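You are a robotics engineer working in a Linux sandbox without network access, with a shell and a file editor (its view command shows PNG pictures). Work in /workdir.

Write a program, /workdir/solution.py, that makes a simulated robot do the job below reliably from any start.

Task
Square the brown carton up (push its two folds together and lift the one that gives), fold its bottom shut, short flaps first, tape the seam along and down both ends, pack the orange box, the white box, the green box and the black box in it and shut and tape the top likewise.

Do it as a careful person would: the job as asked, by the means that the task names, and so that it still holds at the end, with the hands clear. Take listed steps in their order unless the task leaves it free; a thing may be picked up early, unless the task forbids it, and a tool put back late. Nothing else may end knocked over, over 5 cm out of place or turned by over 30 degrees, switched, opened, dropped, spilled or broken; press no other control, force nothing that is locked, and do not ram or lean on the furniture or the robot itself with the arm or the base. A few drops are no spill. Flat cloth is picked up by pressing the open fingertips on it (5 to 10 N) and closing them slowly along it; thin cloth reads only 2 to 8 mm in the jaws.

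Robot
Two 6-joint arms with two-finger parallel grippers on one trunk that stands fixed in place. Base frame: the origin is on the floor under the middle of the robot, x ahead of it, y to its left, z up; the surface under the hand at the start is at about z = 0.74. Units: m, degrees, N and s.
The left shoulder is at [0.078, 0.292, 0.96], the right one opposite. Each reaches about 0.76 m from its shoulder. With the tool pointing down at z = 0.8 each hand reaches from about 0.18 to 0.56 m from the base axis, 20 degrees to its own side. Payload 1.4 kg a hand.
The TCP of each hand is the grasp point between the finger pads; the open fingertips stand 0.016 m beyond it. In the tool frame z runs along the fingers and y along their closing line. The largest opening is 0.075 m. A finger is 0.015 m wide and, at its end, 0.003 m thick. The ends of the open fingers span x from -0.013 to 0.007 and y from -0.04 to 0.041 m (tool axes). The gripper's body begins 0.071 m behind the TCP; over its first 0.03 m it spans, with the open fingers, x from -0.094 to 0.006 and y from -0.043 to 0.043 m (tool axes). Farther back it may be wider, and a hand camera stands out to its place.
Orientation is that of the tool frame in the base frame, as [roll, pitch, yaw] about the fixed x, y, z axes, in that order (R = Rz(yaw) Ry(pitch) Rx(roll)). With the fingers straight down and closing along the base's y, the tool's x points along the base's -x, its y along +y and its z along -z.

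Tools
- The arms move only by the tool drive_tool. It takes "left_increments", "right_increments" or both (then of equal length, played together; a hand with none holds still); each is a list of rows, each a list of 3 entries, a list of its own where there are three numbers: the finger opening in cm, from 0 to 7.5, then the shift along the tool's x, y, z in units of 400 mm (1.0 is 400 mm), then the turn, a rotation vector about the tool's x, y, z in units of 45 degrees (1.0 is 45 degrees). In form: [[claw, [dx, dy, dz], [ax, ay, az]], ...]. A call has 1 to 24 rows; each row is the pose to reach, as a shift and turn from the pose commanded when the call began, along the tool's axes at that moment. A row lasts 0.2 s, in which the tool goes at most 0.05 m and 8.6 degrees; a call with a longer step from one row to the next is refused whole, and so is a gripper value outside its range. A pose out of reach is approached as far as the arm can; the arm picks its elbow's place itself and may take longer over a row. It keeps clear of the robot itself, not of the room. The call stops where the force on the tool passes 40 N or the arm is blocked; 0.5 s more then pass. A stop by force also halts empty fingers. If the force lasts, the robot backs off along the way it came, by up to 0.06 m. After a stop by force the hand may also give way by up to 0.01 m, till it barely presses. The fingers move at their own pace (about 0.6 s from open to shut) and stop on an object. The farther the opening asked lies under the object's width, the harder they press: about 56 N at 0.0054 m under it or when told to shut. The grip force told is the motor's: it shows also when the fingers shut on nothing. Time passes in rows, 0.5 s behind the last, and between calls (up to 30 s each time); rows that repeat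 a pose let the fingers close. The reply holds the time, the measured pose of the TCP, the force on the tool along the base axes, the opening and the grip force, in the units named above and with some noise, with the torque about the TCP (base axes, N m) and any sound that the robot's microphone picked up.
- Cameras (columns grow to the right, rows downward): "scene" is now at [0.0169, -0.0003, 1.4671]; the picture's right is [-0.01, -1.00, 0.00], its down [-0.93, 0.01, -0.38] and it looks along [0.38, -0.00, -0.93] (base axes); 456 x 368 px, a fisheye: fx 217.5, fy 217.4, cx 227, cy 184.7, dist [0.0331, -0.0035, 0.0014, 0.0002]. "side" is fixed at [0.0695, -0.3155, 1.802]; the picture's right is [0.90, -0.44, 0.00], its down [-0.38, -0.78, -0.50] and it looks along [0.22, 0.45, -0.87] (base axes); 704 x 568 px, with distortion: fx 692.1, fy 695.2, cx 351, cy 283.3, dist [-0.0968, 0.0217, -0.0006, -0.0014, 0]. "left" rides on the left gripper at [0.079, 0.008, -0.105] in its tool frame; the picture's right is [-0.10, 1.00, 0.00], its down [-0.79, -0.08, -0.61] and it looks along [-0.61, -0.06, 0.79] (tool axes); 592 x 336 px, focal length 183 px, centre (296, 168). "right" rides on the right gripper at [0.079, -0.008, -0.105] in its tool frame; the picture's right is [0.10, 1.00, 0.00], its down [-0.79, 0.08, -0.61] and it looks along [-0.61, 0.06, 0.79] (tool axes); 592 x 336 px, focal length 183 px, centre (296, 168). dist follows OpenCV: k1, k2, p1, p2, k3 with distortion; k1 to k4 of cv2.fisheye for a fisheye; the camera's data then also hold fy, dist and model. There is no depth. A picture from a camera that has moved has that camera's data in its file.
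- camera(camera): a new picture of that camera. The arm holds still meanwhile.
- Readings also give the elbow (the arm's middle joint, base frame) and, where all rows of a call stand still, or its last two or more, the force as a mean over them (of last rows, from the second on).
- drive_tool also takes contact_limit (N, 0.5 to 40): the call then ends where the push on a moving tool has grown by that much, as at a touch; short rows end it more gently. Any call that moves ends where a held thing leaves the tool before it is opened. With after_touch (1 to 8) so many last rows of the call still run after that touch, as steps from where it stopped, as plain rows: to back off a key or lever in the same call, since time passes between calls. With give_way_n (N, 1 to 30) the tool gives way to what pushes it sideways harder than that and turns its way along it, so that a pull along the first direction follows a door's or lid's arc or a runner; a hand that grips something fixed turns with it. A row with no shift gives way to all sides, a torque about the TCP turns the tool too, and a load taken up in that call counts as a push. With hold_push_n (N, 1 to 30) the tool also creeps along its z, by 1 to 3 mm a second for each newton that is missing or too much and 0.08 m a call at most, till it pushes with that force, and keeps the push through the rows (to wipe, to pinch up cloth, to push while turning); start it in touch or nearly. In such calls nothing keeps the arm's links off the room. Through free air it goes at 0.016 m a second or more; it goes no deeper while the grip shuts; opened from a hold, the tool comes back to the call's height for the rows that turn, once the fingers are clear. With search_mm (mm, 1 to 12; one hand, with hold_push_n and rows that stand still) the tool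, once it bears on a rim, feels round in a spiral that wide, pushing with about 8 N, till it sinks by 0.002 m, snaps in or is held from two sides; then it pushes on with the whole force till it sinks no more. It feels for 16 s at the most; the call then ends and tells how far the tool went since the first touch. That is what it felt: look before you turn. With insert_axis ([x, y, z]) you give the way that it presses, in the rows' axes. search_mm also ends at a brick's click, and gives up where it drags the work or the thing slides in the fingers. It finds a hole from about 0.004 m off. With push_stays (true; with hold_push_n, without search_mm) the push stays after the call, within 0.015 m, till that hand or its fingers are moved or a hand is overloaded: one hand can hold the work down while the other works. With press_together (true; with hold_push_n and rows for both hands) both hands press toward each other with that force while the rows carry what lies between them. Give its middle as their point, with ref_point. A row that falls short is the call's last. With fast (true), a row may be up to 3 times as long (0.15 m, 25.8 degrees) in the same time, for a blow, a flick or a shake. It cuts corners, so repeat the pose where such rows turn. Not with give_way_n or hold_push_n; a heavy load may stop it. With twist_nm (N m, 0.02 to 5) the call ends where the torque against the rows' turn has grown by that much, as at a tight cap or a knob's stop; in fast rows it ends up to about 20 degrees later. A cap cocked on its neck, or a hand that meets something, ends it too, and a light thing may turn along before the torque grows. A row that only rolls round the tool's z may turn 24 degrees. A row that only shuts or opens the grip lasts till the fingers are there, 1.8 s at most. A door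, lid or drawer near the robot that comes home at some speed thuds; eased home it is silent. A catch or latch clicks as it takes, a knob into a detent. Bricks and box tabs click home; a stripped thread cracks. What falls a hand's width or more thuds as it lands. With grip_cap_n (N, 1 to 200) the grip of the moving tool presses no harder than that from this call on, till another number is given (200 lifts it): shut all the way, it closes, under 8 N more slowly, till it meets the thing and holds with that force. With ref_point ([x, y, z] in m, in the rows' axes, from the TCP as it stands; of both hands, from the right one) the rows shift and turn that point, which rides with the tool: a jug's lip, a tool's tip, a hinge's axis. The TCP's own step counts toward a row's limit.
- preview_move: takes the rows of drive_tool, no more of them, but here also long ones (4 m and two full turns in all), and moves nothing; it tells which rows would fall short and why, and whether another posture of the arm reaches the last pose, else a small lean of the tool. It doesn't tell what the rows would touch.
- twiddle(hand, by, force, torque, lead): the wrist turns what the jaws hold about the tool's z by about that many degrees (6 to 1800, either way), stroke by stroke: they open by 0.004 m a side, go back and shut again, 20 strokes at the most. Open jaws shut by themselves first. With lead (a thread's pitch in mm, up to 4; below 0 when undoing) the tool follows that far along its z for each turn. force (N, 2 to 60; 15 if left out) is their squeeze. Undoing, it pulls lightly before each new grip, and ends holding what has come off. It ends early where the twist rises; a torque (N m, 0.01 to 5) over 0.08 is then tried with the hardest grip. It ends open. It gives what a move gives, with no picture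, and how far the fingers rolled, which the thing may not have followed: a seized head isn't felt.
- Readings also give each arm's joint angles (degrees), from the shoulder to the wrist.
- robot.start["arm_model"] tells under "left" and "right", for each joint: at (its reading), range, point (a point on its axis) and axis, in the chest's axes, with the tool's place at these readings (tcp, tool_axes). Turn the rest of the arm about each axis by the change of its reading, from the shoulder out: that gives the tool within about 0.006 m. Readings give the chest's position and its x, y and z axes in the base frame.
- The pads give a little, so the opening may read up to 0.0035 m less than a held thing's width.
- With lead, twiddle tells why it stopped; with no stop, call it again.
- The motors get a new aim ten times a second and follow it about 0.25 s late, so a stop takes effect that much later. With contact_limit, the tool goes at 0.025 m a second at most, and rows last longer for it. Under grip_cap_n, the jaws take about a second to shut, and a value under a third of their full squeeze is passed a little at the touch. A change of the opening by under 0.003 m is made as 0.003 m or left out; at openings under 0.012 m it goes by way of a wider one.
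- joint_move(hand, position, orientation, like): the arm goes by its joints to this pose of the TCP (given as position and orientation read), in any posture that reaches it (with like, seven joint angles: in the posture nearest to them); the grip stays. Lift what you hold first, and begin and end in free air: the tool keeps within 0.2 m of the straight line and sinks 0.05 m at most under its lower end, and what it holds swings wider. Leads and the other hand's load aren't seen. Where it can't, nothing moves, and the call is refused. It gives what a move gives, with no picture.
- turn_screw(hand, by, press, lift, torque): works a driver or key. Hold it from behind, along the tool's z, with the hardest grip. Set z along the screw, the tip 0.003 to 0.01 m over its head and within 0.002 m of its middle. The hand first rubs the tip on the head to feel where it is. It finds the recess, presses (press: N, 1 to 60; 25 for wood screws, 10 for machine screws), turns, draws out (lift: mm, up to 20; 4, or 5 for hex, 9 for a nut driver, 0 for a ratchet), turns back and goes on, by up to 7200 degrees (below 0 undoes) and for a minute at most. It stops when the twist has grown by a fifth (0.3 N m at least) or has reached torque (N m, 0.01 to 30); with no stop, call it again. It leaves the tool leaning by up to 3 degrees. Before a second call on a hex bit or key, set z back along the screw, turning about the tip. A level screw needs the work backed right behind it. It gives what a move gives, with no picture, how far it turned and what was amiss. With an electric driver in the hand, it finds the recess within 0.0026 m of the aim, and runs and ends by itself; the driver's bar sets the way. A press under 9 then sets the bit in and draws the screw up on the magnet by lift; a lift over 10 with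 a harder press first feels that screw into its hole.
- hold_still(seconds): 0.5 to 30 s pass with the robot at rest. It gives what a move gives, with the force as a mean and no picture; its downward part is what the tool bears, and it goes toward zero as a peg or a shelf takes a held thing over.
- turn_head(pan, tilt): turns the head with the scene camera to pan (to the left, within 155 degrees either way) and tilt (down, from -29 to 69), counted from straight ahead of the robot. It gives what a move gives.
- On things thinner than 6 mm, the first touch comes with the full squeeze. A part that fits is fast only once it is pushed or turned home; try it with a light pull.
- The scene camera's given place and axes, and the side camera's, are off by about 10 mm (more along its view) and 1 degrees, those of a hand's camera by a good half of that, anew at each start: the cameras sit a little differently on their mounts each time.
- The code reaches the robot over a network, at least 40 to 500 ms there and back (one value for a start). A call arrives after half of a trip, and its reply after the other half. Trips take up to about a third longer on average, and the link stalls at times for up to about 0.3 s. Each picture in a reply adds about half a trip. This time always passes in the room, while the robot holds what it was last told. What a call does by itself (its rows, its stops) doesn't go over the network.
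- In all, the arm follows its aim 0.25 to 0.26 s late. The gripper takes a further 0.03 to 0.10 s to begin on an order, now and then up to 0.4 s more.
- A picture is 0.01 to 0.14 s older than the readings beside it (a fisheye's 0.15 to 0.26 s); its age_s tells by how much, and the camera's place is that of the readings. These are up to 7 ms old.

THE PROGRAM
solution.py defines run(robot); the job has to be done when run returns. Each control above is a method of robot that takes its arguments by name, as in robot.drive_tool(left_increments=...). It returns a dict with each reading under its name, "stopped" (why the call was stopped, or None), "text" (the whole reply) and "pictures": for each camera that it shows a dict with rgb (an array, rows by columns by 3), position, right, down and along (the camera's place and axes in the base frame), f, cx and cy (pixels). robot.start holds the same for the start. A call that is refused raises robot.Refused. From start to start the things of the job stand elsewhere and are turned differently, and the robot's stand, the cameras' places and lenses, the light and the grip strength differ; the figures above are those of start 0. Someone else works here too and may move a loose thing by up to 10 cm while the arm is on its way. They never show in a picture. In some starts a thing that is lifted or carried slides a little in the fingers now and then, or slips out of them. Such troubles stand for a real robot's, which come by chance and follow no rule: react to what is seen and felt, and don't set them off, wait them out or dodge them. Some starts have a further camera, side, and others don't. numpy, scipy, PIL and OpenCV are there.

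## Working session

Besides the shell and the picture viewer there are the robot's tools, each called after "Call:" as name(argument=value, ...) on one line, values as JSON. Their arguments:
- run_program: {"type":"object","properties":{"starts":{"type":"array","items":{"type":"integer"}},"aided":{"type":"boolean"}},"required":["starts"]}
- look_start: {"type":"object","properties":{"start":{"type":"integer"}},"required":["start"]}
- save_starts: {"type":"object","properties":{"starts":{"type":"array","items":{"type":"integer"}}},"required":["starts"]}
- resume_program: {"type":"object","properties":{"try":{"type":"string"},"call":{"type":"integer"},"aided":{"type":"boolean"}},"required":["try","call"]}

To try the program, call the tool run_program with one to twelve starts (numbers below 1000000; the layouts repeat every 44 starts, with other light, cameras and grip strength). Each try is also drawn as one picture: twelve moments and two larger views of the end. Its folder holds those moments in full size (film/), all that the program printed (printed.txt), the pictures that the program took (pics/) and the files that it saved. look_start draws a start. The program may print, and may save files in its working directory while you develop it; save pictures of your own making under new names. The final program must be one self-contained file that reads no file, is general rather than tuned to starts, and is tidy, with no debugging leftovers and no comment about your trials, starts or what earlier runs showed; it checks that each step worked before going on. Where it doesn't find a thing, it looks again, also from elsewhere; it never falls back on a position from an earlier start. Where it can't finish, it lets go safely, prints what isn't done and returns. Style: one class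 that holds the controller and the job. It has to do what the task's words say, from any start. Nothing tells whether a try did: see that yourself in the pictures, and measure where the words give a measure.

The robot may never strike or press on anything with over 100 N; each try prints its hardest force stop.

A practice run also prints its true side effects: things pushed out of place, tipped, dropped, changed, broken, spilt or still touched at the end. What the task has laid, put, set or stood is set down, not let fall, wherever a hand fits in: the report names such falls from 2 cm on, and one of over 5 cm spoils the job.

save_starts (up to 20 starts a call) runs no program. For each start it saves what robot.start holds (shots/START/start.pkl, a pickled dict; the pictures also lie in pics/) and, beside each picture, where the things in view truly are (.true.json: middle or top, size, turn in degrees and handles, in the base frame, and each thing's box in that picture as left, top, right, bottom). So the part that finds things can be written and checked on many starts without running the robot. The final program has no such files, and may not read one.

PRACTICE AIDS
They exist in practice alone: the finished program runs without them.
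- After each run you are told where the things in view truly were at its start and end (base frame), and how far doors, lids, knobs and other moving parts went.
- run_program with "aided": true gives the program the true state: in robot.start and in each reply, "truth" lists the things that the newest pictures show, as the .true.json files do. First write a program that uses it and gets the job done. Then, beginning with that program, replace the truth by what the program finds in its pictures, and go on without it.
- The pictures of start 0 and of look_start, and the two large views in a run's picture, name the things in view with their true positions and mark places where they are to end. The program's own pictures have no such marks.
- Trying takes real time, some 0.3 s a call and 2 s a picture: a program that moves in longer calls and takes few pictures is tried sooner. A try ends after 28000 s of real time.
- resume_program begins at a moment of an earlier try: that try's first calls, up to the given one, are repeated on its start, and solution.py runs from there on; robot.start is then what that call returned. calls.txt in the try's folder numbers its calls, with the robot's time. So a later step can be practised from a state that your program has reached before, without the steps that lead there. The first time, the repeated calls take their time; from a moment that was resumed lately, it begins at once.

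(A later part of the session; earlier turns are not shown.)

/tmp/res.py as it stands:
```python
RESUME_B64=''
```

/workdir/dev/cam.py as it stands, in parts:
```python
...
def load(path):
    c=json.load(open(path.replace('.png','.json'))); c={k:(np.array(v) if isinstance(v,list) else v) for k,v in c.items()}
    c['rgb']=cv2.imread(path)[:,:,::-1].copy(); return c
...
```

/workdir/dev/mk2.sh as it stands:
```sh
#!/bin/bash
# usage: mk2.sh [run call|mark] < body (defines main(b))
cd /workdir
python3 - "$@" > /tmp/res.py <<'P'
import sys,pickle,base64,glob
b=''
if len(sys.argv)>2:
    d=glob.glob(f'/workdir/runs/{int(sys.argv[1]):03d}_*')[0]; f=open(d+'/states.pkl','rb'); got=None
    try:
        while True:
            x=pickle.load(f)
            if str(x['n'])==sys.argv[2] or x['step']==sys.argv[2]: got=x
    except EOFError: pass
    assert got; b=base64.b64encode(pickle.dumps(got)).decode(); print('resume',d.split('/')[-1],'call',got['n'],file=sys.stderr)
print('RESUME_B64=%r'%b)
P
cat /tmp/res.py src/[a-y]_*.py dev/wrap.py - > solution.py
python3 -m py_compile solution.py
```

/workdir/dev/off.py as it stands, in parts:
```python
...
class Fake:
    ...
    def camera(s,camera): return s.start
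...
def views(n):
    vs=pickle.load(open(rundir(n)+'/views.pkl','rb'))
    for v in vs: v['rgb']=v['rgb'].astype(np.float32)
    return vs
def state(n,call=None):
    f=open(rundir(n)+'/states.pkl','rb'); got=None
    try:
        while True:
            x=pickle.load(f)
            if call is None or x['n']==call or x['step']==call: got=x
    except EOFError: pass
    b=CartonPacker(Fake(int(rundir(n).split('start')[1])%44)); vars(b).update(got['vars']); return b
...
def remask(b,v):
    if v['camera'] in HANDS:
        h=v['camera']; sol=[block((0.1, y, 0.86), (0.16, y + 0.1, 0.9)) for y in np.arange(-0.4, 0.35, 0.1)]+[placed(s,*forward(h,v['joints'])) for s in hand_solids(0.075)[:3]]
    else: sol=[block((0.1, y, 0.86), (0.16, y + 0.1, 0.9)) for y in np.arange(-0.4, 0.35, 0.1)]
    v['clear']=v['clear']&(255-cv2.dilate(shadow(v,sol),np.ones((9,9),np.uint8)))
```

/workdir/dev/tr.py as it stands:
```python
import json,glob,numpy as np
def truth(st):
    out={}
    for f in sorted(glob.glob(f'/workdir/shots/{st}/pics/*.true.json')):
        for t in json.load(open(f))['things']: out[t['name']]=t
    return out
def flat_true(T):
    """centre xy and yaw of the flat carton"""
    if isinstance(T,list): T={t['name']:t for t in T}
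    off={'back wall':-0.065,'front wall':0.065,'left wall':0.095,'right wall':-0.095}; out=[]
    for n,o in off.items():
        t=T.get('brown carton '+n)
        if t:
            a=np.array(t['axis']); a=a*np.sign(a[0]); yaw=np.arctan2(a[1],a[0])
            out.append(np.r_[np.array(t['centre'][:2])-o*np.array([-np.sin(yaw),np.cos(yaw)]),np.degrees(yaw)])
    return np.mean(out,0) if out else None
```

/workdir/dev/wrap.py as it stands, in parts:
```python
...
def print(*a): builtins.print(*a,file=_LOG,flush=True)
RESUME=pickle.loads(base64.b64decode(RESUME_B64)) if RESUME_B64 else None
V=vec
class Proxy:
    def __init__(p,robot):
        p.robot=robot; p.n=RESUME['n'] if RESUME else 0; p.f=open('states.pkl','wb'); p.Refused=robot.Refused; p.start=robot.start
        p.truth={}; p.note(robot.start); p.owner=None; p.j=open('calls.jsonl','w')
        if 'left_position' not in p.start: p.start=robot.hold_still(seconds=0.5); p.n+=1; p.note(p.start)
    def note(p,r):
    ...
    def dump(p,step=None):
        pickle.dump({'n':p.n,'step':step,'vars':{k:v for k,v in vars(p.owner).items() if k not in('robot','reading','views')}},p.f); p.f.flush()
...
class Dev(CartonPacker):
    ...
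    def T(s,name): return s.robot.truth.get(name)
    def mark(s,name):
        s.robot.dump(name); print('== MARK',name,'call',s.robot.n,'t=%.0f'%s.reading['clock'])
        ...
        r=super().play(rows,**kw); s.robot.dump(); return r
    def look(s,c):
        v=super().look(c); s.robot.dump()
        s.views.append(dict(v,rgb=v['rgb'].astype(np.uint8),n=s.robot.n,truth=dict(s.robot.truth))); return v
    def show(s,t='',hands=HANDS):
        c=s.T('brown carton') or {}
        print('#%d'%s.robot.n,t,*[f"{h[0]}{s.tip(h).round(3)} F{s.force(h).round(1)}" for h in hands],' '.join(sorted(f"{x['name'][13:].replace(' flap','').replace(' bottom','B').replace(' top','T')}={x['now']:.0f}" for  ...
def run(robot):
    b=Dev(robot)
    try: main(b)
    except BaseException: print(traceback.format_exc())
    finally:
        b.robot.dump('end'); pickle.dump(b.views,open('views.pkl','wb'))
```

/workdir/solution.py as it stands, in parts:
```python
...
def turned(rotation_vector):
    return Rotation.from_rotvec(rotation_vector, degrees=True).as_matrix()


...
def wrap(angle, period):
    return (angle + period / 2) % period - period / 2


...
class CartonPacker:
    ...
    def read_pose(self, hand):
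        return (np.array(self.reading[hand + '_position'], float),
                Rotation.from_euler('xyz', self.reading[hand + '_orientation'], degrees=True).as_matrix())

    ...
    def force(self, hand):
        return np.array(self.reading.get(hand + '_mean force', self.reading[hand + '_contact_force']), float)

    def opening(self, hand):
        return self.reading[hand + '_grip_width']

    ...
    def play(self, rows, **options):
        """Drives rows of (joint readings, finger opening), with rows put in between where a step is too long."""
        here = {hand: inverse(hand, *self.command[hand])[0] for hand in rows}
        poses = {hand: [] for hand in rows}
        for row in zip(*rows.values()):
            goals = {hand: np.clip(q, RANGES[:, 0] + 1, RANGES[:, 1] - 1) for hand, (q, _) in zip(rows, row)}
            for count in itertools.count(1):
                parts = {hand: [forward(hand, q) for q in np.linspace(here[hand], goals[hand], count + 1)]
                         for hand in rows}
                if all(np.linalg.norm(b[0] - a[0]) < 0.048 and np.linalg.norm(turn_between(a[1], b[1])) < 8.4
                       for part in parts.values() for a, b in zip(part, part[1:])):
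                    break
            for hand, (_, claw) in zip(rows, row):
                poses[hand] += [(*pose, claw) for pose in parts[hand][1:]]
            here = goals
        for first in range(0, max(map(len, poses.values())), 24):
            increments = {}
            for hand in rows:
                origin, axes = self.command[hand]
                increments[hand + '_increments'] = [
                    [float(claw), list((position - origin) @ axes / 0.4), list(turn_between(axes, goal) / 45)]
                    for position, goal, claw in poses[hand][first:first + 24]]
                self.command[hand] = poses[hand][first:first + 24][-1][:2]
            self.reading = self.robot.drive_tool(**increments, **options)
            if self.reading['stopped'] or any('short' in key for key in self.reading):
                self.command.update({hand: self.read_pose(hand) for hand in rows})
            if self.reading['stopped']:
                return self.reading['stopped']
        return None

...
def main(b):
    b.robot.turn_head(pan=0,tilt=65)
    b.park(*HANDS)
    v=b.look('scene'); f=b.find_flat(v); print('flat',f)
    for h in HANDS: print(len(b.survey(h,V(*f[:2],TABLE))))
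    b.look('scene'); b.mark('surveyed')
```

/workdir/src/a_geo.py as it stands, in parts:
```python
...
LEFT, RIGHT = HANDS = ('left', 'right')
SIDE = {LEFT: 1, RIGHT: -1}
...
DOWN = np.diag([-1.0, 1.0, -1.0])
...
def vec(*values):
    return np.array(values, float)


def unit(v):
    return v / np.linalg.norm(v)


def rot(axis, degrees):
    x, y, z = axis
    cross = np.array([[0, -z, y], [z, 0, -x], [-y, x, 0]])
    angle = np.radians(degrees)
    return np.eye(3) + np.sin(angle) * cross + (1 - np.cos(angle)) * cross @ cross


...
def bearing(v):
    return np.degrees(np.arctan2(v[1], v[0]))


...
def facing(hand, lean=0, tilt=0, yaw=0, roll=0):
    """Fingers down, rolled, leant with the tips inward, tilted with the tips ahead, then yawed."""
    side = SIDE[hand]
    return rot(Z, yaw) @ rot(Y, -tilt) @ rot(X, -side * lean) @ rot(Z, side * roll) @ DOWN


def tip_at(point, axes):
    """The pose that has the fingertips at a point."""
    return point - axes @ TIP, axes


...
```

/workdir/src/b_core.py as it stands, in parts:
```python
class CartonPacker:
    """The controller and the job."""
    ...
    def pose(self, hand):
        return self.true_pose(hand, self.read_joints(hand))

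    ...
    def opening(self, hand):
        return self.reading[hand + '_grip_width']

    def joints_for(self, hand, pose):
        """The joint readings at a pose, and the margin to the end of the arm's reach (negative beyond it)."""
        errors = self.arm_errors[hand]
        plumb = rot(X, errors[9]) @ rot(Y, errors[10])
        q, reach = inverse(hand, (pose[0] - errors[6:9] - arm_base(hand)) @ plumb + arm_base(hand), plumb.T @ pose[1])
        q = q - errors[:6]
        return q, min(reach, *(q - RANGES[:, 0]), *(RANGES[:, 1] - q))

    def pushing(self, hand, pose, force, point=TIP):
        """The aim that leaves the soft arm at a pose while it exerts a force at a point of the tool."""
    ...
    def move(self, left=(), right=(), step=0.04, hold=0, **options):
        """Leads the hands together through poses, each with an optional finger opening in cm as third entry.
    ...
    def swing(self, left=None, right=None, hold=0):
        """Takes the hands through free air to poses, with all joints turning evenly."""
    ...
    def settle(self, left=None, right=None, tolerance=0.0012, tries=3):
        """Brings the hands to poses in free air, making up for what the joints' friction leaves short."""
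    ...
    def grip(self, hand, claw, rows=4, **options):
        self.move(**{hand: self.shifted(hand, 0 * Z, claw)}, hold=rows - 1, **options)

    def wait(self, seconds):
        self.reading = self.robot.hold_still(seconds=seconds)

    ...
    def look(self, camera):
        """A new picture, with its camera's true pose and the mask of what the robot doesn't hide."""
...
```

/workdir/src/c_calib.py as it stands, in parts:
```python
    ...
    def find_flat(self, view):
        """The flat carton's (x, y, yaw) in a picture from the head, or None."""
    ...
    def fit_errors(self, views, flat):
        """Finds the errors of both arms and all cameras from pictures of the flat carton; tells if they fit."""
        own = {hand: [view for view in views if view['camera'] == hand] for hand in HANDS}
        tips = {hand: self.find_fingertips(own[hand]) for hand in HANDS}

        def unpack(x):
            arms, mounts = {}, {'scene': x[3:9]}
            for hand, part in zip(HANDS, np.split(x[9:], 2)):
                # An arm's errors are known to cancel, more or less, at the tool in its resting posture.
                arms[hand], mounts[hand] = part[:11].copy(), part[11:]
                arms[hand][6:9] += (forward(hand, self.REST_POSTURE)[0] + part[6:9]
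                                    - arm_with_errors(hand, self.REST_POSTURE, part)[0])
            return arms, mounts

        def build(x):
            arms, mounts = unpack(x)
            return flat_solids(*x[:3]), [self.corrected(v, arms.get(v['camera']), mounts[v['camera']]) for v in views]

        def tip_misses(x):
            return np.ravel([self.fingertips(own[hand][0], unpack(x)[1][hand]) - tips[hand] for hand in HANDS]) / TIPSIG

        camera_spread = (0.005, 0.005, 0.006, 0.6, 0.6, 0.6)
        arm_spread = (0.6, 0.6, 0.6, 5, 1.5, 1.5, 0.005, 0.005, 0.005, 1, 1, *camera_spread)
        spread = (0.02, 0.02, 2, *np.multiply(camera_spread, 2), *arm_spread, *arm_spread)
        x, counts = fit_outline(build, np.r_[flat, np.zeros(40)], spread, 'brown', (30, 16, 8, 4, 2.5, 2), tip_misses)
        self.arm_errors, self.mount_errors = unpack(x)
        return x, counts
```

```bash
cd /workdir
for r in 018 021 022 028 030 029; do echo "--- $r"; f=$(ls -d runs/${r}_* | head -1); sed -n '/^def main/,/^def run/p' $f/solution.py | head -n -1; done
```

```text
--- 018
def main(b):
    def pts(c,yaw,half,z,F=0,lean=15,tilt=0):
        G=rot('z',yaw)
        return {h:loaded(h,*tip(V(*c,z[h] if isinstance(z,dict) else z)+G@[0,s*half,0],ori(s,lean,tilt,yaw)),G@[0,-s*F,0])+(0,) for h,s in SIDE.items()}
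    c=(0.362,-0.033); yaw=-1
    b.go(**pts(c,yaw,0.175,0.80)); b.go(**pts(c,yaw,0.175,0.752),hold=1)
    b.go(**pts(c,yaw,0.175,0.732),step=0.004,hold=2)
    z={h:tipof(b,h)[2]+0.002 for h in HANDS}
    print(z)
    b.go(**pts(c,yaw,0.175,z),hold=1); fixz(b,z)
    b.go(**pts(c,yaw,0.160,z,2),step=0.004,hold=1);fixz(b,z)
    b.go(**pts(c,yaw,0.160,z,7),step=0.004,hold=1);fixz(b,z); b.carton(short=True)
    b.go(**pts((0.37,-0.05),20,0.160,z,7),step=0.012,astep=4,hold=1); b.pic('side'); b.carton(short=True)
    b.go(**pts((0.36,-0.065),0,0.160,z,7),step=0.012,astep=4,hold=1); b.carton(short=True)
    b.go(**pts((0.36,-0.065),0,0.160,z,7,25,0),step=0.012,astep=4,hold=2); b.pic('side'); b.carton()
    b.z=z
    x=0.36; yl=0.095; yr=-0.225
    RL=ori(1,25,0,0); RR=ori(-1,25,0,0)
    def arc(a,F,lift=0):
        t=np.radians(a)
        b.go(left=loaded('left',*tip([x,yl-F*0.00025,z['left']-0.001],RL),[0,-F,-1]),right=loaded('right',*tip([x,yr+F*0.00025+0.13*(1-np.cos(t)),z['right']+lift+0.13*np.sin(t)-0.004*(a>0)],RR),[0,F,F*(lift+0.13*np.sin(t))/(0.19+0.13*np.cos(t))]),step=0.008,astep=3,hold=2)
        b.carton(a,short=True)
    arc(0,15); arc(0,15,0.015); arc(0,15,0.03); arc(0,20,0.03); arc(0,25,0.03);
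--- 021
def main(b):
    x=0.362; yl=0.095; yr=-0.225; zl=0.7385; zr=0.7435
    RR=ori(-1,25)
    b.verbose=False
    def L(F,lean): return loaded('left',*tip([x,yl-F*0.00025,zl],ori(1,lean)),[0,-F,-0.15*F-1])
    def Rt(a,F):
        t=np.radians(a); r=np.interp(a,[30,90,145],[0.13,0.118,0.095])
        if a<90:
            f=V(0,F,F*0.13*np.sin(t)/(0.19+0.13*np.cos(t))); p=V(x,yr+0.13*(1-np.cos(t))+F*0.00025-0.002*a/90,zr-0.003+0.13*np.sin(t)-(0.13-r))
        else:
            f=V(0,F*np.sin(t),F*np.cos(t)); p=V(x,yr+0.128-r*np.cos(t),zr-0.003+r*np.sin(t))
        return loaded('right',*tip(p,RR),f)
    def show(a): print(b.r.n,a,'   tips',tipof(b,'left'),tipof(b,'right'),b.force('left'),b.force('right')); b.carton(a,short=True)
    for grp in ([(17,12,25),(22,8,25),(35,6,28)],[(45,4,31),(60,3,35),(75,3,38),(90,3,40)],[(100,3,40),(110,3,40)]):
        b.go(left=[L(F,l) for a,F,l in grp],right=[Rt(a,F) for a,F,l in grp],step=0.01,astep=3,hold=1); show(grp[-1][0])
    b.go(left=tip([x,yl+0.09,0.82],ori(1,40)),step=0.03); b.go(left=tip([x,yl+0.14,0.93],ori(1,25))); show(110)
    b.go(right=[Rt(a,3) for a in (120,130,142)],step=0.008,hold=1); show(142)
    b.go(right=[tip([x,yr+0.128-0.097*np.cos(np.radians(a)),0.7405+0.097*np.sin(np.radians(a))],RR) for a in range(135,69,-13)],step=0.01,hold=1); show('rel')
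    b.pic('side'); b.carton()
--- 022
def main(b):
    x=0.362; yl=0.095; yr=-0.225; zl=0.7385; zr=0.7435
    RR=ori(-1,25)
    b.verbose=False
    b.r.hold_still(seconds=20)
    b.go(right=[tip([x,yr+0.128-0.097*np.cos(np.radians(a)),0.7405+0.097*np.sin(np.radians(a))],RR) for a in range(135,69,-13)],step=0.01,hold=1)
    b.pic('side'); b.carton(short=True)
    b.verbose=True
    b.go(right=tip([x,-0.17,0.92],RR))
    c=V(0.366,-0.009,0.808); gam=37; op=5.5
    def grip(c,a,half,F=0): return {h:loaded(h,*tip(c+V(0,s*half,0),ori(s,gam,a,0,90)),[0,-s*F,0])+(op,) for h,s in SIDE.items()}
    swing(b,**grip(c+V(-0.02,0,0.08),30,0.16))
    b.go(**grip(c,45,0.115),hold=1); b.pic('side'); b.pic('left')
    b.go(**grip(c,45,0.097,6),step=0.006,hold=2); b.pic('side'); b.carton(short=True)
    def seq(l): return {h:[g[h] for g in l] for h in HANDS}
    b.go(**seq([grip(V(c[0],0,z),a,0.097,6) for a,z in [(45,0.83),(30,0.86),(15,0.88),(0,0.885)]]),step=0.02,astep=5,hold=1); b.pic('side'); b.carton()
    b.go(**seq([grip(V(c[0],0,z),a,0.097,6) for a,z in [(-20,0.885),(-45,0.865)]]),step=0.02,astep=5,hold=1); b.pic('side'); b.carton()
    b.go(**grip(V(c[0],0,0.848),-45,0.097,6),step=0.005,hold=1); b.carton()
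    b.go(**grip(V(c[0],0,0.85),-45,0.125),step=0.01,hold=1); b.pic('side'); b.carton()
--- 028
def main(b):
    b.verbose=False
    b.pic('side')
    f=V(*b.T('brown carton back bottom flap')['centre']); e=f-V(0.0325,0,0)   # free edge
    R=lambda tilt,yaw=0:rot('z',yaw)@rot('y',-tilt)@rot('x',-20)@rot('z',-90)@DOWN
    b.go(right=(b.cmd['right'][0]+V(0,-0.08,0.03),b.cmd['right'][1],0))
    p=e+V(0.025,0.01,0.0); z=R(50)[:,2]
    b.go(left=(b.cmd['left'][0]+UP*0.05,b.cmd['left'][1],7.5))
    swing(b,left=(p-0.03*z+UP*0.06,R(50),7.5),right=(V(0.3,-0.28,0.98),ori(-1,25,15),0)); b.go(left=[(p-0.03*z,R(50)),(p,R(50))],step=0.02,hold=1)
    b.go(left=[(p+V(0.01,0,0.034)*k/6,R(50),7.5-7.5*k/6) for k in range(1,7)],hold=3,tag='close')
    g=p+V(0.01,0,0.034); b.verbose=True
    b.go(left=[(V(g[0],g[1],0.965),R(45)),(V(g[0]+0.02,0.03,1.0),R(30)),(V(0.35,0.05,1.005),R(12)),(V(0.40,0.06,0.99),R(-3)),(V(0.42,0.06,0.975),R(-8))],step=0.02,astep=5,hold=1,tag='90'); b.pic('side'); b.carton()
    b.go(left=[(V(0.42,0.06,0.93),R(-6))],step=0.005,tag='down',contact_limit=4); b.carton()
    b.go(left=b.cmd['left']+(4,),hold=3,tag='open'); b.verbose=False; b.go(left=(b.cmd['left'][0]+V(-0.005,0.02,0.055),R(0)))
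    swing(b,left=(V(0.33,0.2,1.02),ori(1,28,15)))
    b.pic('side'); b.carton()
    l,r=[V(*b.T(f'brown carton {h} wall')['centre']) for h in HANDS]
    c=(l+r)/2; u=unit(l-r); yaw=np.degrees(np.arctan2(-u[0],u[1])); fw=np.cross(u,UP)
    if abs(yaw)>15 or c[2]>0.86: return
    def F(a,f,r=0.05,off=0.003):
        t=np.radians(a); out={}
        for h,s in SIDE.items():
            n=s*u*np.cos(t)+UP*np.sin(t); d=-s*u*np.sin(t)+UP*np.cos(t)
            q=V(c[0],c[1],0.892)+s*0.096*u+r*d+off*n-0.018*fw
            out[h]=loaded(h,*tip(q,ori(s,28,15,yaw)),-f*n)+(0,)
        return out
    def way(ps): return {h:[p[h] for p in ps] for h in HANDS}
    def show(t): print(b.r.n,t,tipof(b,'left').round(3),tipof(b,'right').round(3),b.force('left'),b.force('right'),[(x['name'][13:].replace(' flap',''),x['now']) for x in b.truth if 'now' in x and abs(x['now'])>2],b.T('brown carton')['centre'],b.T('brown carton')['tilt'])
    b.go(**way([F(0,0,0.09,0.03),F(0,0,0.05,0.02),F(0,0,0.05,0.008)]),step=0.02,hold=1,tag='pre'); show('pre')
    for grp in ([(0,0),(15,1.5)],[(30,2.5)],[(45,2.5)],[(60,2.5),(75,2.5),(90,2.5)],[(105,2.5),(120,2.5)]):
        b.go(**way([F(a,f) for a,f in grp]),step=0.007,hold=1); show(grp[-1])
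    b.pic('side'); b.r.hold_still(seconds=2)
    b.go(**way([F(a,0) for a in (120,105,90,75,60,45)]),step=0.01,hold=1); show('rel')
    b.go(**way([F(45,0,0.09,0.06)]),hold=1,tag='rel'); b.pic('side'); show('end')
--- 030
def main(b):
    b.verbose=False
    b.pic('side')
    l,r=[V(*b.T(f'brown carton {h} wall')['centre']) for h in HANDS]
    c=(l+r)/2; u=unit(l-r); yaw=np.degrees(np.arctan2(-u[0],u[1])); fw=np.cross(u,UP)
    def F(a,f,r=0.05,off=0.003):
        t=np.radians(a); out={}
        for h,s in SIDE.items():
            n=s*u*np.cos(t)+UP*np.sin(t); d=-s*u*np.sin(t)+UP*np.cos(t)
            q=V(c[0],c[1],0.892)+s*0.096*u+r*d+off*n-0.02*fw
            out[h]=loaded(h,*tip(q,ori(s,np.interp(a,[100,135,165],[28,15,0]),15,yaw)),-f*n)+(0,)
        return out
    b.go(**way([F(60,0)]),step=0.02,hold=1,tag='pre'); show(b,'pre')
    for grp in ([(75,0),(90,1),(105,2),(120,2.5)],[(135,3)],[(150,3.5)],[(165,4)]):
        b.go(**way([F(a,f) for a,f in grp]),step=0.007,hold=1); show(b,grp[-1])
    b.pic('side')
    b.go(**way([F(a,0) for a in (150,135,120,105,90,75,60)]),step=0.012,hold=1); show(b,'rel')
    for T in (10,30):
        b.go(**way([F(a,f) for a,f in [(75,0),(90,1),(105,2),(120,2.5),(135,3),(150,3.5),(165,4)]]),step=0.012,hold=1); show(b,'in')
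        b.r.hold_still(seconds=T)
        b.go(**way([F(a,0) for a in (150,135,120,105,90,75,60)]),step=0.012,hold=1); show(b,('rel',T))
    b.note(b.r.hold_still(seconds=10)); show(b,'wait')
    b.go(**way([F(45,0,0.09,0.06)]),hold=1,tag='rel'); b.pic('side'); show(b,'end')
--- 029
def main(b):
    b.verbose=False
    b.pic('side')
    f=V(*b.T('brown carton back bottom flap')['centre'])
    R=lambda tilt,yaw=0:rot('z',yaw)@rot('y',-tilt)@rot('x',-20)@rot('z',-90)@DOWN
    p=V(f[0],f[1],0.945); z=R(0)[:,2]
    swing(b,right=(V(0.3,-0.25,0.98),ori(-1,45)))
    swing(b,left=(p-0.055*z,R(0),5)); b.go(left=(p,R(0)),step=0.02,hold=1); b.go(left=(p,R(0),0),hold=1); show(b,'grasp')
    b.go(left=[(p+V(-0.003,0,0.02),R(-9)),(V(0.39,0.12,0.965),R(-9,45)),(V(0.36,0.167,0.965),R(-9,90))],step=0.02,astep=6,hold=1); b.pic('side'); show(b,'turn')
    b.go(left=(V(0.36,0.167,0.942),R(-7,90)),step=0.008,hold=1); show(b,'down')
    b.go(left=b.cmd['left']+(4,),hold=1); b.go(left=(b.cmd['left'][0]-0.05*R(0,90)[:,2],R(0,90)))
    swing(b,left=(V(0.35,0.23,1.0),ori(1,40)))
    b.pic('side'); show(b,'free')
    l=V(*b.T('brown carton back wall')['centre']); r=V(*b.T('brown carton')['centre'])
    c=(l+r)/2; u=unit(l-r); yaw=np.degrees(np.arctan2(-u[0],u[1])); fw=np.cross(u,UP); print(c,yaw)
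    if abs(yaw)>15 or c[2]>0.86: return
    b.c=c; b.u=u
    def F(a,f,r=0.05,off=0.003):
        t=np.radians(a); out={}
        for h,s in SIDE.items():
            n=s*u*np.cos(t)+UP*np.sin(t); d=-s*u*np.sin(t)+UP*np.cos(t)
            q=V(c[0],c[1],0.897)+s*0.066*u+r*d+off*n
            out[h]=loaded(h,*tip(q,ori(s,42,0,yaw)),-f*n)+(0,)
        return out
    b.go(**way([F(0,0,0.09,0.04),F(0,0,0.05,0.03),F(0,0,0.05,0.012)]),step=0.02,hold=1,tag='pre'); show(b,'pre')
    for grp in ([(0,0),(10,2)],[(20,4)],[(30,4)],[(45,4)],[(60,4),(75,4)],[(90,6)]):
        b.go(**way([F(a,f) for a,f in grp]),step=0.007,hold=1); show(b,grp[-1])
    b.pic('side'); b.r.hold_still(seconds=3)
    b.go(**way([F(a,0) for a in (90,75,60,45,30)]),step=0.01,hold=1); show(b,'rel')
    b.go(**way([F(30,0,0.08,0.06)]),hold=1,tag='rel'); b.pic('side'); show(b,'end')
```

```bash
cd /workdir; sed -i 's/ \/ TIPSIG/ \/ 0.6/; s/camera_spread = (0.005, 0.005, 0.006, 0.6, 0.6, 0.6)/camera_spread = (0.004, 0.004, 0.008, 0.6, 0.6, 0.6)/' src/c_calib.py
python3 - <<'E'
exec(open('dev/off.py').read())
import os
vs=views((34,26)); b=CartonPacker(Fake(26))
for v in vs: remask(b,v)
b.fit_errors(vs,b.find_flat(vs[0]))
f=open('runs/032_start26/states.pkl','rb')
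while True:
    x=pickle.load(f)
    if x['n']==93: break
print(x['vars'])
os.makedirs('runs/900_start26',exist_ok=True)
pickle.dump({'n':93,'step':None,'vars':dict(arm_errors=b.arm_errors,mount_errors=b.mount_errors,command=x['vars']['cmd'],claw=x['vars']['claw'])},open('runs/900_start26/states.pkl','wb'))
c=vec(0.3625,0.125,0.897)
for h in HANDS:
    for tilt in (0,15,30):
      for a,lean in ((0,65),(45,50),(90,28)):
        s=SIDE[h]; p=c+s*0.067*Y+0.045*vec(0,-s*np.sin(np.radians(a)),np.cos(np.radians(a)))
        q,m=b.joints_for(h,tip_at(p,facing(h,lean,tilt))); print(h,tilt,a,q.round(),round(m))
E
sed -n 88,96p runs/032_start26/calls.txt; cat > dev/last.sh <<'E'
#!/bin/bash
cd /workdir/runs; cd $(ls -d [0-8]* | tail -1); pwd; cut -c1-${1:-260} log.txt; tail -5 printed.txt; ls pics | grep png | grep -v ^000 | tail -${2:-12} | tr '\n' ' '; tail -1 calls.txt
E
```

```text
{'cmd': {'left': (array([0.35, 0.26, 1.  ]), array([[-0.9397,  0.117 ,  0.3214],
       [-0.    ,  0.9397, -0.342 ],
       [-0.342 , -0.3214, -0.883 ]])), 'right': (array([ 0.3 , -0.25,  0.98]), array([[-1.    , -0.    ,  0.    ],
       [-0.    ,  0.7071,  0.7071],
       [-0.    ,  0.7071, -0.7071]]))}, 'claw': {'left': 0, 'right': 0}, 'verbose': False, 'c': array([0.3625, 0.125 , 0.897 ]), 'u': array([0., 1., 0.])}
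left 0 0 [ -8.  29.  99.  72.  29. -18.] 16
left 0 45 [  1.  21. 103.  57.  42.   3.] 31
left 0 90 [ 12.  20. 102.  54.  64.  15.] 34
left 15 0 [ -9.  21. 108.  59.  26. -21.] 24
left 15 45 [  1.  10. 116.  40.  42.   3.] 40
left 15 90 [ 13.   7. 117.  36.  68.  16.] 52
left 30 0 [-10.  12. 118.  43.  24. -22.] 22
left 30 45 [  1.   0. 129.  22.  42.   3.] 40
left 30 90 [ 15.  -4. 132.  18.  72.  17.] 43
right 0 0 [ 31.  22. 113.  -4.  40.  56.] 38
right 0 45 [37. 27. 96. 19. 54. 51.] 52
right 0 90 [44. 40. 71. 47. 72. 48.] 41
right 15 0 [ 32.  18. 119. -13.  46.  48.] 44
right 15 45 [ 40.  20. 106.   7.  63.  46.] 61
right 15 90 [48. 30. 87. 31. 83. 47.] 57
right 30 0 [ 34.  14. 126. -23.  52.  40.] 49
right 30 45 [ 43.  15. 116.  -7.  72.  40.] 59
right 30 90 [ 52.  23. 101.  15.  95.  44.] 73
88 235.3 s drive_tool
89 236.9 s drive_tool
90 238.4 s drive_tool
91 239.8 s drive_tool
92 241.7 s drive_tool
93 242.0 s camera
94 245.1 s drive_tool
95 247.0 s drive_tool
96 249.8 s drive_tool
```

```bash
cd /workdir; dev/mk2.sh 900 93 <<'E'
def true_carton(b):
    l=V(*b.T('brown carton back wall')['centre']); r=V(*b.T('brown carton')['centre'])
    c=(l+r)/2; u=unit(l-r); u=u*np.sign(u[1]); return c,bearing(u)-90
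def main(b):
    b.look('side'); c,yaw=true_carton(b); print(c,yaw); G=rot(Z,yaw)
    def F(a,f,r=0.048,off=0.004):
        out={}
        for h in HANDS:
            s=SIDE[h]; K=G@rot(X,s*a); n=s*K@Y; d=K@Z
            q=V(c[0],c[1],0.8975)+s*0.067*G@Y+r*d+off*n
            out[h]=b.pushing(h,tip_at(q,facing(h,np.interp(a,[10,90],[65,28]),15,yaw)),-f*n)+(0,)
        return out
    way=lambda ps:{h:[p[h] for p in ps] for h in HANDS}
    b.swing(**F(0,0,0.10,0.05)); b.move(**F(0,0,0.048,0.03)); b.settle(**F(0,0,0.048,0.012)); b.show('pre')
    for grp in ([(0,0),(5,2)],[(12,4),(20,6)],[(30,6)],[(45,5)],[(60,5),(75,5)],[(90,6)]):
        b.move(**way([F(a,f) for a,f in grp]),step=0.006,hold=1); b.show(grp[-1])
    b.look('side'); b.wait(8)
    b.move(**way([F(a,0) for a in (90,75,60,45,30)]),step=0.01,hold=1); b.show('rel')
    b.move(**F(30,0,0.09,0.05)); b.look('side'); b.show('end'); b.mark('creased')
E
```

```text
resume 900_start26 call 93
```

Call:
resume_program(try="032_start26", call=93, aided=true)

```text
start 26: the program ran to its end; ended at 243 s after 1 calls; force stops 0; side effects: none; picture: runs/035_start26/film.png
truly, at the start (base frame, m): orange box middle [0.62, -0.148, 0.757], turned 109.0 degrees; brown carton inside top [0.333, 0.078, 0.808], turned -89.0 degrees; white box middle [0.574, 0.067, 0.757], turned -93.0 degrees; green box middle [0.615, 0.157, 0.757], turned -96.0 degrees; black box middle [0.54, 0.18, 0.757], turned -93.0 degrees; brown carton back bottom flap middle [0.295, -0.052, 0.75], turned to 0.0 degrees (shut 90.0, open 0.0); brown carton back wall middle [0.374, -0.051, 0.75], turned to 178.0 degrees (shut 90.0, open 0.0); brown carton front bottom flap middle [0.294, 0.078, 0.742], turned to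 0.0 degrees (shut 90.0, open 0.0); brown carton left bottom flap middle [0.298, 0.108, 0.748], turned to 0.0 degrees (shut 90.0, open 0.0); red tape gun middle [0.409, 0.329, 0.769], turned 10.0 degrees; brown carton back top flap middle [0.453, -0.051, 0.75], turned to 0.0 degrees (shut 90.0, open 0.0); brown carton left wall middle [0.373, 0.109, 0.748], turned to 2.0 degrees (shut 90.0, open 0.0); brown carton left top flap middle [0.447, 0.109, 0.748], turned to 0.0 degrees (shut 90.0, open 0.0); brown carton front top flap middle [0.452, 0.079, 0.742], turned to 0.0 degrees (shut 90.0, open 0.0); white guide roller middle [0.405, 0.485, 0.762], turned -90.0 degrees; roll hub middle [0.29, 0.505, 0.756], turned -90.0 degrees
truly, at the end (base frame, m): brown carton middle [0.359, 0.058, 0.851], turned 0.0 degrees; orange box middle [0.62, -0.148, 0.757], turned 109.0 degrees; brown carton inside top [0.359, 0.125, 0.891], turned 0.0 degrees; white box middle [0.574, 0.067, 0.757], turned -93.0 degrees; green box middle [0.615, 0.157, 0.757], turned -96.0 degrees; black box middle [0.54, 0.18, 0.757], turned -93.0 degrees; brown carton back bottom flap middle [0.366, 0.196, 0.93], turned to -7.5 degrees (shut 90.0, open 0.0); brown carton back wall middle [0.366, 0.192, 0.851], turned to 93.0 degrees (shut 90.0, open 0.0); brown carton left bottom flap middle [0.298, 0.124, 0.889], turned to 97.9 degrees (shut 90.0, open 0.0); brown carton right bottom flap middle [0.426, 0.126, 0.888], turned to 98.2 degrees (shut 90.0, open 0.0); brown carton front bottom flap middle [0.359, 0.058, 0.93], turned to 0.2 degrees (shut 90.0, open 0.0); brown carton left wall middle [0.265, 0.125, 0.851], turned to 87.0 degrees (shut 90.0, open 0.0); brown carton right wall middle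 [0.459, 0.125, 0.851], turned to 87.0 degrees (shut 90.0, open 0.0); brown carton back top flap middle [0.366, 0.191, 0.773], turned to 0.8 degrees (shut 90.0, open 0.0); red tape gun middle [0.409, 0.329, 0.769], turned 10.0 degrees; brown carton left top flap middle [0.266, 0.125, 0.777], turned to 0.9 degrees (shut 90.0, open 0.0)
truly, parts that move: brown carton back bottom flap turns from 90 (shut) to 0 (open) degrees: 0 at the start, -9 to 0 on the way, -7.5 at the end; brown carton back wall turns from 90 (shut) to 0 (open) degrees: 178 at the start, 91 to 178 on the way, 93 at the end; brown carton front bottom flap turns from 90 (shut) to 0 (open) degrees: 0 at the start, 0 to 0.2 on the way, 0.2 at the end; brown carton left bottom flap turns from 90 (shut) to 0 (open) degrees: 0 at the start, 0 to 97.9 on the way, 97.9 at the end; brown carton back top flap turns from 90 (shut) to 0 (open) degrees: 0 at the start, 0 to 1.2 on the way, 0.8 at the end; brown carton left wall turns from 90 (shut) to 0 (open) degrees: 2 at the start, 2 to 89 on the way, 87 at the end; brown carton left top flap turns from 90 (shut) to 0 (open) degrees: 0 at the start, 0 to 0.9 on the way, 0.9 at the end; brown carton front top flap turns from 90 (shut) to 0 (open) degrees: 0 at the start, -0.1 to 0 on the way, -0.1 at the end
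```

```bash
cd /workdir; dev/last.sh
```

```text
/workdir/runs/035_start26
Traceback (most recent call last):
  File "solution.py", line 626, in run
    try: main(b)
         ~~~~^^^
  File "solution.py", line 634, in main
    b.look('side'); c,yaw=true_carton(b); print(c,yaw); G=rot(Z,yaw)
    ~~~~~~^^^^^^^^
  File "solution.py", line 619, in look
    v=super().look(c); s.robot.dump()
  File "solution.py", line 501, in look
    view = self.corrected(view, self.arm_errors.get(camera), self.mount_errors[camera])
                                                             ~~~~~~~~~~~~~~~~~^^^^^^^^
KeyError: 'side'

128_side.png 129_side.png 94 242.4 s camera
```

```bash
cd /workdir; python3 - <<'E'
s=open('dev/wrap.py').read()
s=s.replace("    def look(s,c):\n","    def look(s,c):\n        if c=='side':\n            try: s.robot.camera(camera=c); s.robot.dump()\n            except s.robot.Refused: pass\n            return\n")
open('dev/wrap.py','w').write(s)
E
cat > dev/dry.py <<'E'
# dry run of solution.py on a kinematic mock; usage: dry.py [run call] (truth from that run)
import sys,os,pickle,json,glob,tempfile
src=open('/workdir/solution.py').read(); os.chdir(tempfile.mkdtemp()); exec(src)
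start=pickle.load(open('/workdir/shots/26/start.pkl','rb')); T=[]
if len(sys.argv)>2:
    for l in open(glob.glob(f'/workdir/runs/{int(sys.argv[1]):03d}_*')[0]+'/calls.jsonl'):
        d=json.loads(l)
        if d.get('n',0)<=int(sys.argv[2]) or not T: T=d['r'].get('truth',T)
class Mock:
    Refused=KeyError
    def __init__(m):
        m.P=dict(RESUME['vars']['command']) if RESUME else {h:(np.array(start[h+'_position']),Rotation.from_euler('xyz',start[h+'_orientation'],degrees=True).as_matrix()) for h in HANDS}
        m.w={h:0.03 for h in HANDS}; m.t=0; m.start=m.r()
    def r(m):
        d=dict(start,truth=T,stopped=None,clock=m.t)
        for h in HANDS: d.update({h+'_position':m.P[h][0],h+'_orientation':Rotation.from_matrix(m.P[h][1]).as_euler('xyz',degrees=True),h+'_grip_width':m.w[h],h+'_contact_force':[0,0,0]})
        return d
    def drive_tool(m,**kw):
        for h in HANDS:
            rows=kw.get(h+'_increments')
            if rows:
                p,R=m.P[h]; m.P[h]=(p+R@np.array(rows[-1][1])*0.4,R@turned(np.array(rows[-1][2])*45)); m.w[h]=rows[-1][0]/100; n=len(rows)
        m.t+=0.5+0.2*n; return m.r()
    def __getattr__(m,n): return lambda **kw:m.r()
run(Mock())
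L=open('log.txt').read(); i=L.find('Traceback')
builtins.print('\n'.join(l for l in L.split('\n') if l.startswith(('!!','== '))),L[i:] if i>=0 else 'dry ok')
E
cat > /tmp/m.py <<'E'
def true_carton(b):
    l=V(*b.T('brown carton back wall')['centre']); r=V(*b.T('brown carton')['centre'])
    c=(l+r)/2; u=unit(l-r); u=u*np.sign(u[1]); return c,bearing(u)-90
def main(b):
    b.look('side'); c,yaw=true_carton(b); yaw=0; print(c,yaw); G=rot(Z,yaw)
    def F(a,f,r=0.048,off=0.004):
        out={}
        for h in HANDS:
            s=SIDE[h]; K=G@rot(X,s*a); n=s*K@Y; d=K@Z
            q=V(c[0],c[1],0.8975)+s*0.067*G@Y+r*d+off*n
            out[h]=b.pushing(h,tip_at(q,facing(h,np.interp(a,[10,90],[65,28]),15,yaw)),-f*n)+(0,)
        return out
    way=lambda ps:{h:[p[h] for p in ps] for h in HANDS}
    b.swing(**F(0,0,0.10,0.05)); b.move(**F(0,0,0.048,0.03)); b.settle(**F(0,0,0.048,0.012)); b.show('pre')
    for grp in ([(0,0),(5,2)],[(12,4),(20,6)],[(30,6)],[(45,5)],[(60,5),(75,5)],[(90,6)]):
        b.move(**way([F(a,f) for a,f in grp]),step=0.006,hold=1); b.show(grp[-1])
    b.look('side'); b.wait(8)
    b.move(**way([F(a,0) for a in (90,75,60,45,30)]),step=0.01,hold=1); b.show('rel')
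    b.move(**F(30,0,0.09,0.05)); b.look('side'); b.show('end'); b.mark('creased')
E
dev/mk2.sh 900 93 < /tmp/m.py; python3 dev/dry.py 35 94
```

```text
!! joint limit left -0.9 [-17.  24.  91.  89.  29. -39.]
== MARK creased call 108 t=16 dry okresume 900_start26 call 93
```

Call:
resume_program(try="032_start26", call=93, aided=true)

```text
start 26: the program ran to its end; ended at 274 s after 16 calls; force stops 0; side effects: none; picture: runs/036_start26/film.png
truly, at the start (base frame, m): orange box middle [0.62, -0.148, 0.757], turned 109.0 degrees; brown carton inside top [0.333, 0.078, 0.808], turned -89.0 degrees; white box middle [0.574, 0.067, 0.757], turned -93.0 degrees; green box middle [0.615, 0.157, 0.757], turned -96.0 degrees; black box middle [0.54, 0.18, 0.757], turned -93.0 degrees; brown carton back bottom flap middle [0.295, -0.052, 0.75], turned to 0.0 degrees (shut 90.0, open 0.0); brown carton back wall middle [0.374, -0.051, 0.75], turned to 178.0 degrees (shut 90.0, open 0.0); brown carton front bottom flap middle [0.294, 0.078, 0.742], turned to 0.0 degrees (shut 90.0, open 0.0); brown carton left bottom flap middle [0.298, 0.108, 0.748], turned to 0.0 degrees (shut 90.0, open 0.0); red tape gun middle [0.409, 0.329, 0.769], turned 10.0 degrees; brown carton back top flap middle [0.453, -0.051, 0.75], turned to 0.0 degrees (shut 90.0, open 0.0); brown carton left wall middle [0.373, 0.109, 0.748], turned to 2.0 degrees (shut 90.0, open 0.0); brown carton left top flap middle [0.447, 0.109, 0.748], turned to 0.0 degrees (shut 90.0, open 0.0); brown carton front top flap middle [0.452, 0.079, 0.742], turned to 0.0 degrees (shut 90.0, open 0.0); white guide roller middle [0.405, 0.485, 0.762], turned -90.0 degrees; roll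 hub middle [0.29, 0.505, 0.756], turned -90.0 degrees
truly, at the end (base frame, m): brown carton middle [0.359, 0.058, 0.851], turned 0.0 degrees; orange box middle [0.62, -0.148, 0.757], turned 109.0 degrees; brown carton inside top [0.359, 0.124, 0.891], turned 0.0 degrees; white box middle [0.574, 0.067, 0.757], turned -93.0 degrees; green box middle [0.615, 0.157, 0.757], turned -96.0 degrees; black box middle [0.54, 0.18, 0.757], turned -93.0 degrees; brown carton front bottom flap middle [0.359, 0.084, 0.917], turned to 53.0 degrees (shut 90.0, open 0.0); brown carton back bottom flap middle [0.366, 0.165, 0.918], turned to 51.7 degrees (shut 90.0, open 0.0); brown carton left bottom flap middle [0.298, 0.123, 0.889], turned to 97.9 degrees (shut 90.0, open 0.0); brown carton right bottom flap middle [0.426, 0.126, 0.889], turned to 98.2 degrees (shut 90.0, open 0.0); brown carton back wall middle [0.366, 0.191, 0.851], turned to 93.0 degrees (shut 90.0, open 0.0); brown carton left wall middle [0.265, 0.125, 0.851], turned to 87.0 degrees (shut 90.0, open 0.0); brown carton right wall middle [0.459, 0.124, 0.851], turned to 87.0 degrees (shut 90.0, open 0.0); brown carton front top flap middle [0.359, 0.058, 0.773], turned to 1.4 degrees (shut 90.0, open 0.0); brown carton back top flap middle [0.366, 0.191, 0.773], turned to 0.7 degrees (shut 90.0, open 0.0); brown carton left top flap middle [0.266, 0.125, 0.777], turned to 0.9 degrees (shut 90.0, open 0.0)
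truly, parts that move: brown carton back bottom flap turns from 90 (shut) to 0 (open) degrees: 0 at the start, -7.5 to 88.8 on the way, 51.7 at the end; brown carton back wall turns from 90 (shut) to 0 (open) degrees: 178 at the start, 93 to 178 on the way, 93 at the end; brown carton front bottom flap turns from 90 (shut) to 0 (open) degrees: 0 at the start, 0 to 90.6 on the way, 53 at the end; brown carton left bottom flap turns from 90 (shut) to 0 (open) degrees: 0 at the start, 0 to 97.9 on the way, 97.9 at the end; brown carton back top flap turns from 90 (shut) to 0 (open) degrees: 0 at the start, 0 to 1 on the way, 0.7 at the end; brown carton left wall turns from 90 (shut) to 0 (open) degrees: 2 at the start, 2 to 87 on the way, 87 at the end; brown carton left top flap turns from 90 (shut) to 0 (open) degrees: 0 at the start, 0 to 0.9 on the way, 0.9 at the end; brown carton front top flap turns from 90 (shut) to 0 (open) degrees: 0 at the start, 0 to 1.4 on the way, 1.4 at the end
```

```bash
cd /workdir; dev/last.sh
```

```text
/workdir/runs/036_start26
[0.3625 0.125  0.851 ] 0
!! joint limit left -0.9 [-17.  24.  91.  89.  29. -39.]
#98 pre l[0.362 0.204 0.945] F[ 1.8  1.5 -0.9] r[0.363 0.046 0.945] F[-1.7 -1.1 -0.1] backB=-8 leftB=98 right wall=87 rightB=98 [0.359, 0.058, 0.851] 0.0 90
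#99 (5, 2) l[0.36  0.194 0.945] F[ 2.2  4.  -0.5] r[0.36  0.056 0.942] F[-2.6 -3.6  0.9] backB=-3 frontB=3 leftB=98 right wall=87 rightB=98 [0.359, 0.057, 0.851] 0.0 89
#100 (20, 6) l[0.361 0.18  0.945] F[1.5 6.1 1.4] r[0.363 0.07  0.944] F[-1.4 -6.8  0.8] backB=17 frontB=16 leftB=98 right wall=87 rightB=98 [0.359, 0.058, 0.851] 0.0 90
#101 (30, 6) l[0.358 0.172 0.942] F[0.4 6.  3.7] r[0.363 0.079 0.943] F[-3.1 -7.1  3.6] backB=26 frontB=26 leftB=98 right wall=87 rightB=98 [0.359, 0.058, 0.851] 0.0 90
#102 (45, 5) l[0.358 0.162 0.936] F[2.6 5.5 4.8] r[0.364 0.09  0.936] F[-1.7 -4.5  4.9] backB=40 frontB=42 leftB=98 right wall=87 rightB=98 [0.359, 0.058, 0.851] 0.0 90
#103 (75, 5) l[0.359 0.148 0.915] F[-0.7  1.9  4. ] r[0.364 0.104 0.913] F[-0.7 -2.5  5.7] backB=71 frontB=74 leftB=98 right wall=87 rightB=98 [0.359, 0.058, 0.851] 0.0 90
#104 (90, 6) l[0.359 0.145 0.902] F[0.5 0.2 6.6] r[0.364 0.106 0.9  ] F[1.2 0.3 5.4] backB=86 frontB=91 leftB=98 right wall=87 rightB=98 [0.359, 0.058, 0.851] 0.0 90
#107 rel l[0.362 0.174 0.939] F[-2.2 -1.4 -0.9] r[0.363 0.075 0.933] F[ 3.5  2.4 -0.4] backB=52 frontB=53 leftB=98 rightB=98 [0.359, 0.058, 0.851] 0.0 90
#109 end l[0.367 0.192 0.996] F[ 0.2 -0.7 -0.3] r[0.369 0.061 0.998] F[-0.6  0.1 -0.7] backB=52 frontB=53 leftB=98 right wall=87 rightB=98 [0.359, 0.058, 0.851] 0.0 90
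== MARK creased call 109 t=273
129_side.png 130_side.png 142_side.png 147_side.png 109 273.4 s camera
```

```bash
cd /workdir
cat > /tmp/lib.py <<'E'
def true_carton(b):
    l=V(*b.T('brown carton back wall')['centre']); r=V(*b.T('brown carton')['centre'])
    return (l+r)/2
ROLLER=V(0.1415,-0.0505,0.003); GRASP=V(-0.05,-0.017,-0.002); COM=V(0.03,0,0); BETA=27
GT=rot(Y,-BETA)@DOWN   # tool axes in the gun frame
def intool(p): return (p-GRASP)@GT
def gun_pose(b,roller,G,F=0*Z,w=4.5):
    R=G@GT; pose=(roller-R@intool(ROLLER),R)
    return b.pushing(LEFT,b.pushing(LEFT,pose,w*Z,intool(COM)),F,intool(ROLLER))
upright=lambda lam:rot(Y,lam)@np.c_[-Z,-X,Y]
def roller(b):
    p,R=b.pose(LEFT); return p+R@intool(ROLLER)
def gshow(b,t):
    g=b.T('red tape gun') or {}; p,R=b.pose(LEFT); G=R@GT.T
    b.show(t); print('      roller',roller(b).round(4),'lean %.1f side %.1f'%(np.degrees(np.arctan2(-G[0,0],-G[2,0])),np.degrees(np.arcsin(G[1,0]))),'gun off',((V(*g['centre'])-(p-G@GRASP))*1000).round() if g else '',g.get('yaw'),g.get('tilt'),[ (k,v) for k,v in b.robot.truth.items() if 'tape' in k and 'gun' not in k])
E
cat /tmp/lib.py - > /tmp/m.py <<'E'
def main(b):
    b.look('side'); c=true_carton(b); b.c=c; top=0.8995
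    R=facing(RIGHT,0,45,42); x0=c[0]+0.05
    def H(z,f,claw): return b.pushing(RIGHT,tip_at(V(x0,c[1],z),R),-f*Z)+(claw,)
    b.swing(left=(V(0.34,0.31,0.95),facing(LEFT,0,BETA),6),right=H(0.97,0,7.5))
    b.settle(right=H(0.945,0,7.5)); b.show('pre')
    b.move(right=[H(0.933,2,7.5),H(0.922,7,7),H(0.912,11,6.4),H(0.905,13,5.8)],step=0.008,hold=1); b.show('hold'); b.look('side')
    g=b.T('red tape gun'); G=rot(Z,g['yaw']); gc=V(*g['centre']); b.gun=(gc,G); p=gc+G@GRASP; R=G@GT
    b.move(left=(p-0.05*R[:,2],R)); b.settle(left=(p,R)); b.grip(LEFT,0); gshow(b,'grasp'); print(b.opening(LEFT))
    b.move(left=[gun_pose(b,gc+G@ROLLER+dz*Z,G) for dz in (0.01,0.05,0.15)],step=0.02,hold=1); gshow(b,'lift'); b.look('side')
    b.swing(left=gun_pose(b,V(0.25,0.27,0.96),upright(-5))); b.look('side'); gshow(b,'up')
    b.move(left=gun_pose(b,V(c[0]-0.135,c[1],0.93),upright(-5)),hold=2); b.look('side'); b.look('scene'); b.look('left'); gshow(b,'ready'); b.mark('ready')
E
dev/mk2.sh 36 109 < /tmp/m.py; python3 dev/dry.py 36 109
```

```text
 Traceback (most recent call last):
  File "<string>", line 630, in run
  File "<string>", line 656, in main
TypeError: 'NoneType' object is not subscriptable

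resume 036_start26 call 109
```

```bash
cd /workdir; sed -i "s/g=b.T('red tape gun'); G=rot/g=dict(centre=(0.409,0.329,0.769),yaw=10); G=rot/" /tmp/m.py; dev/mk2.sh 36 109 < /tmp/m.py; python3 dev/dry.py 36 109
```

```text
!! joint limit left -46.7 [-42.  -4. 106. 135.  48.  27.]
!! joint limit left -11.7 [-23. -19. 117. 100.  39.  49.]
== MARK ready call 125 t=19 dry okresume 036_start26 call 109
```

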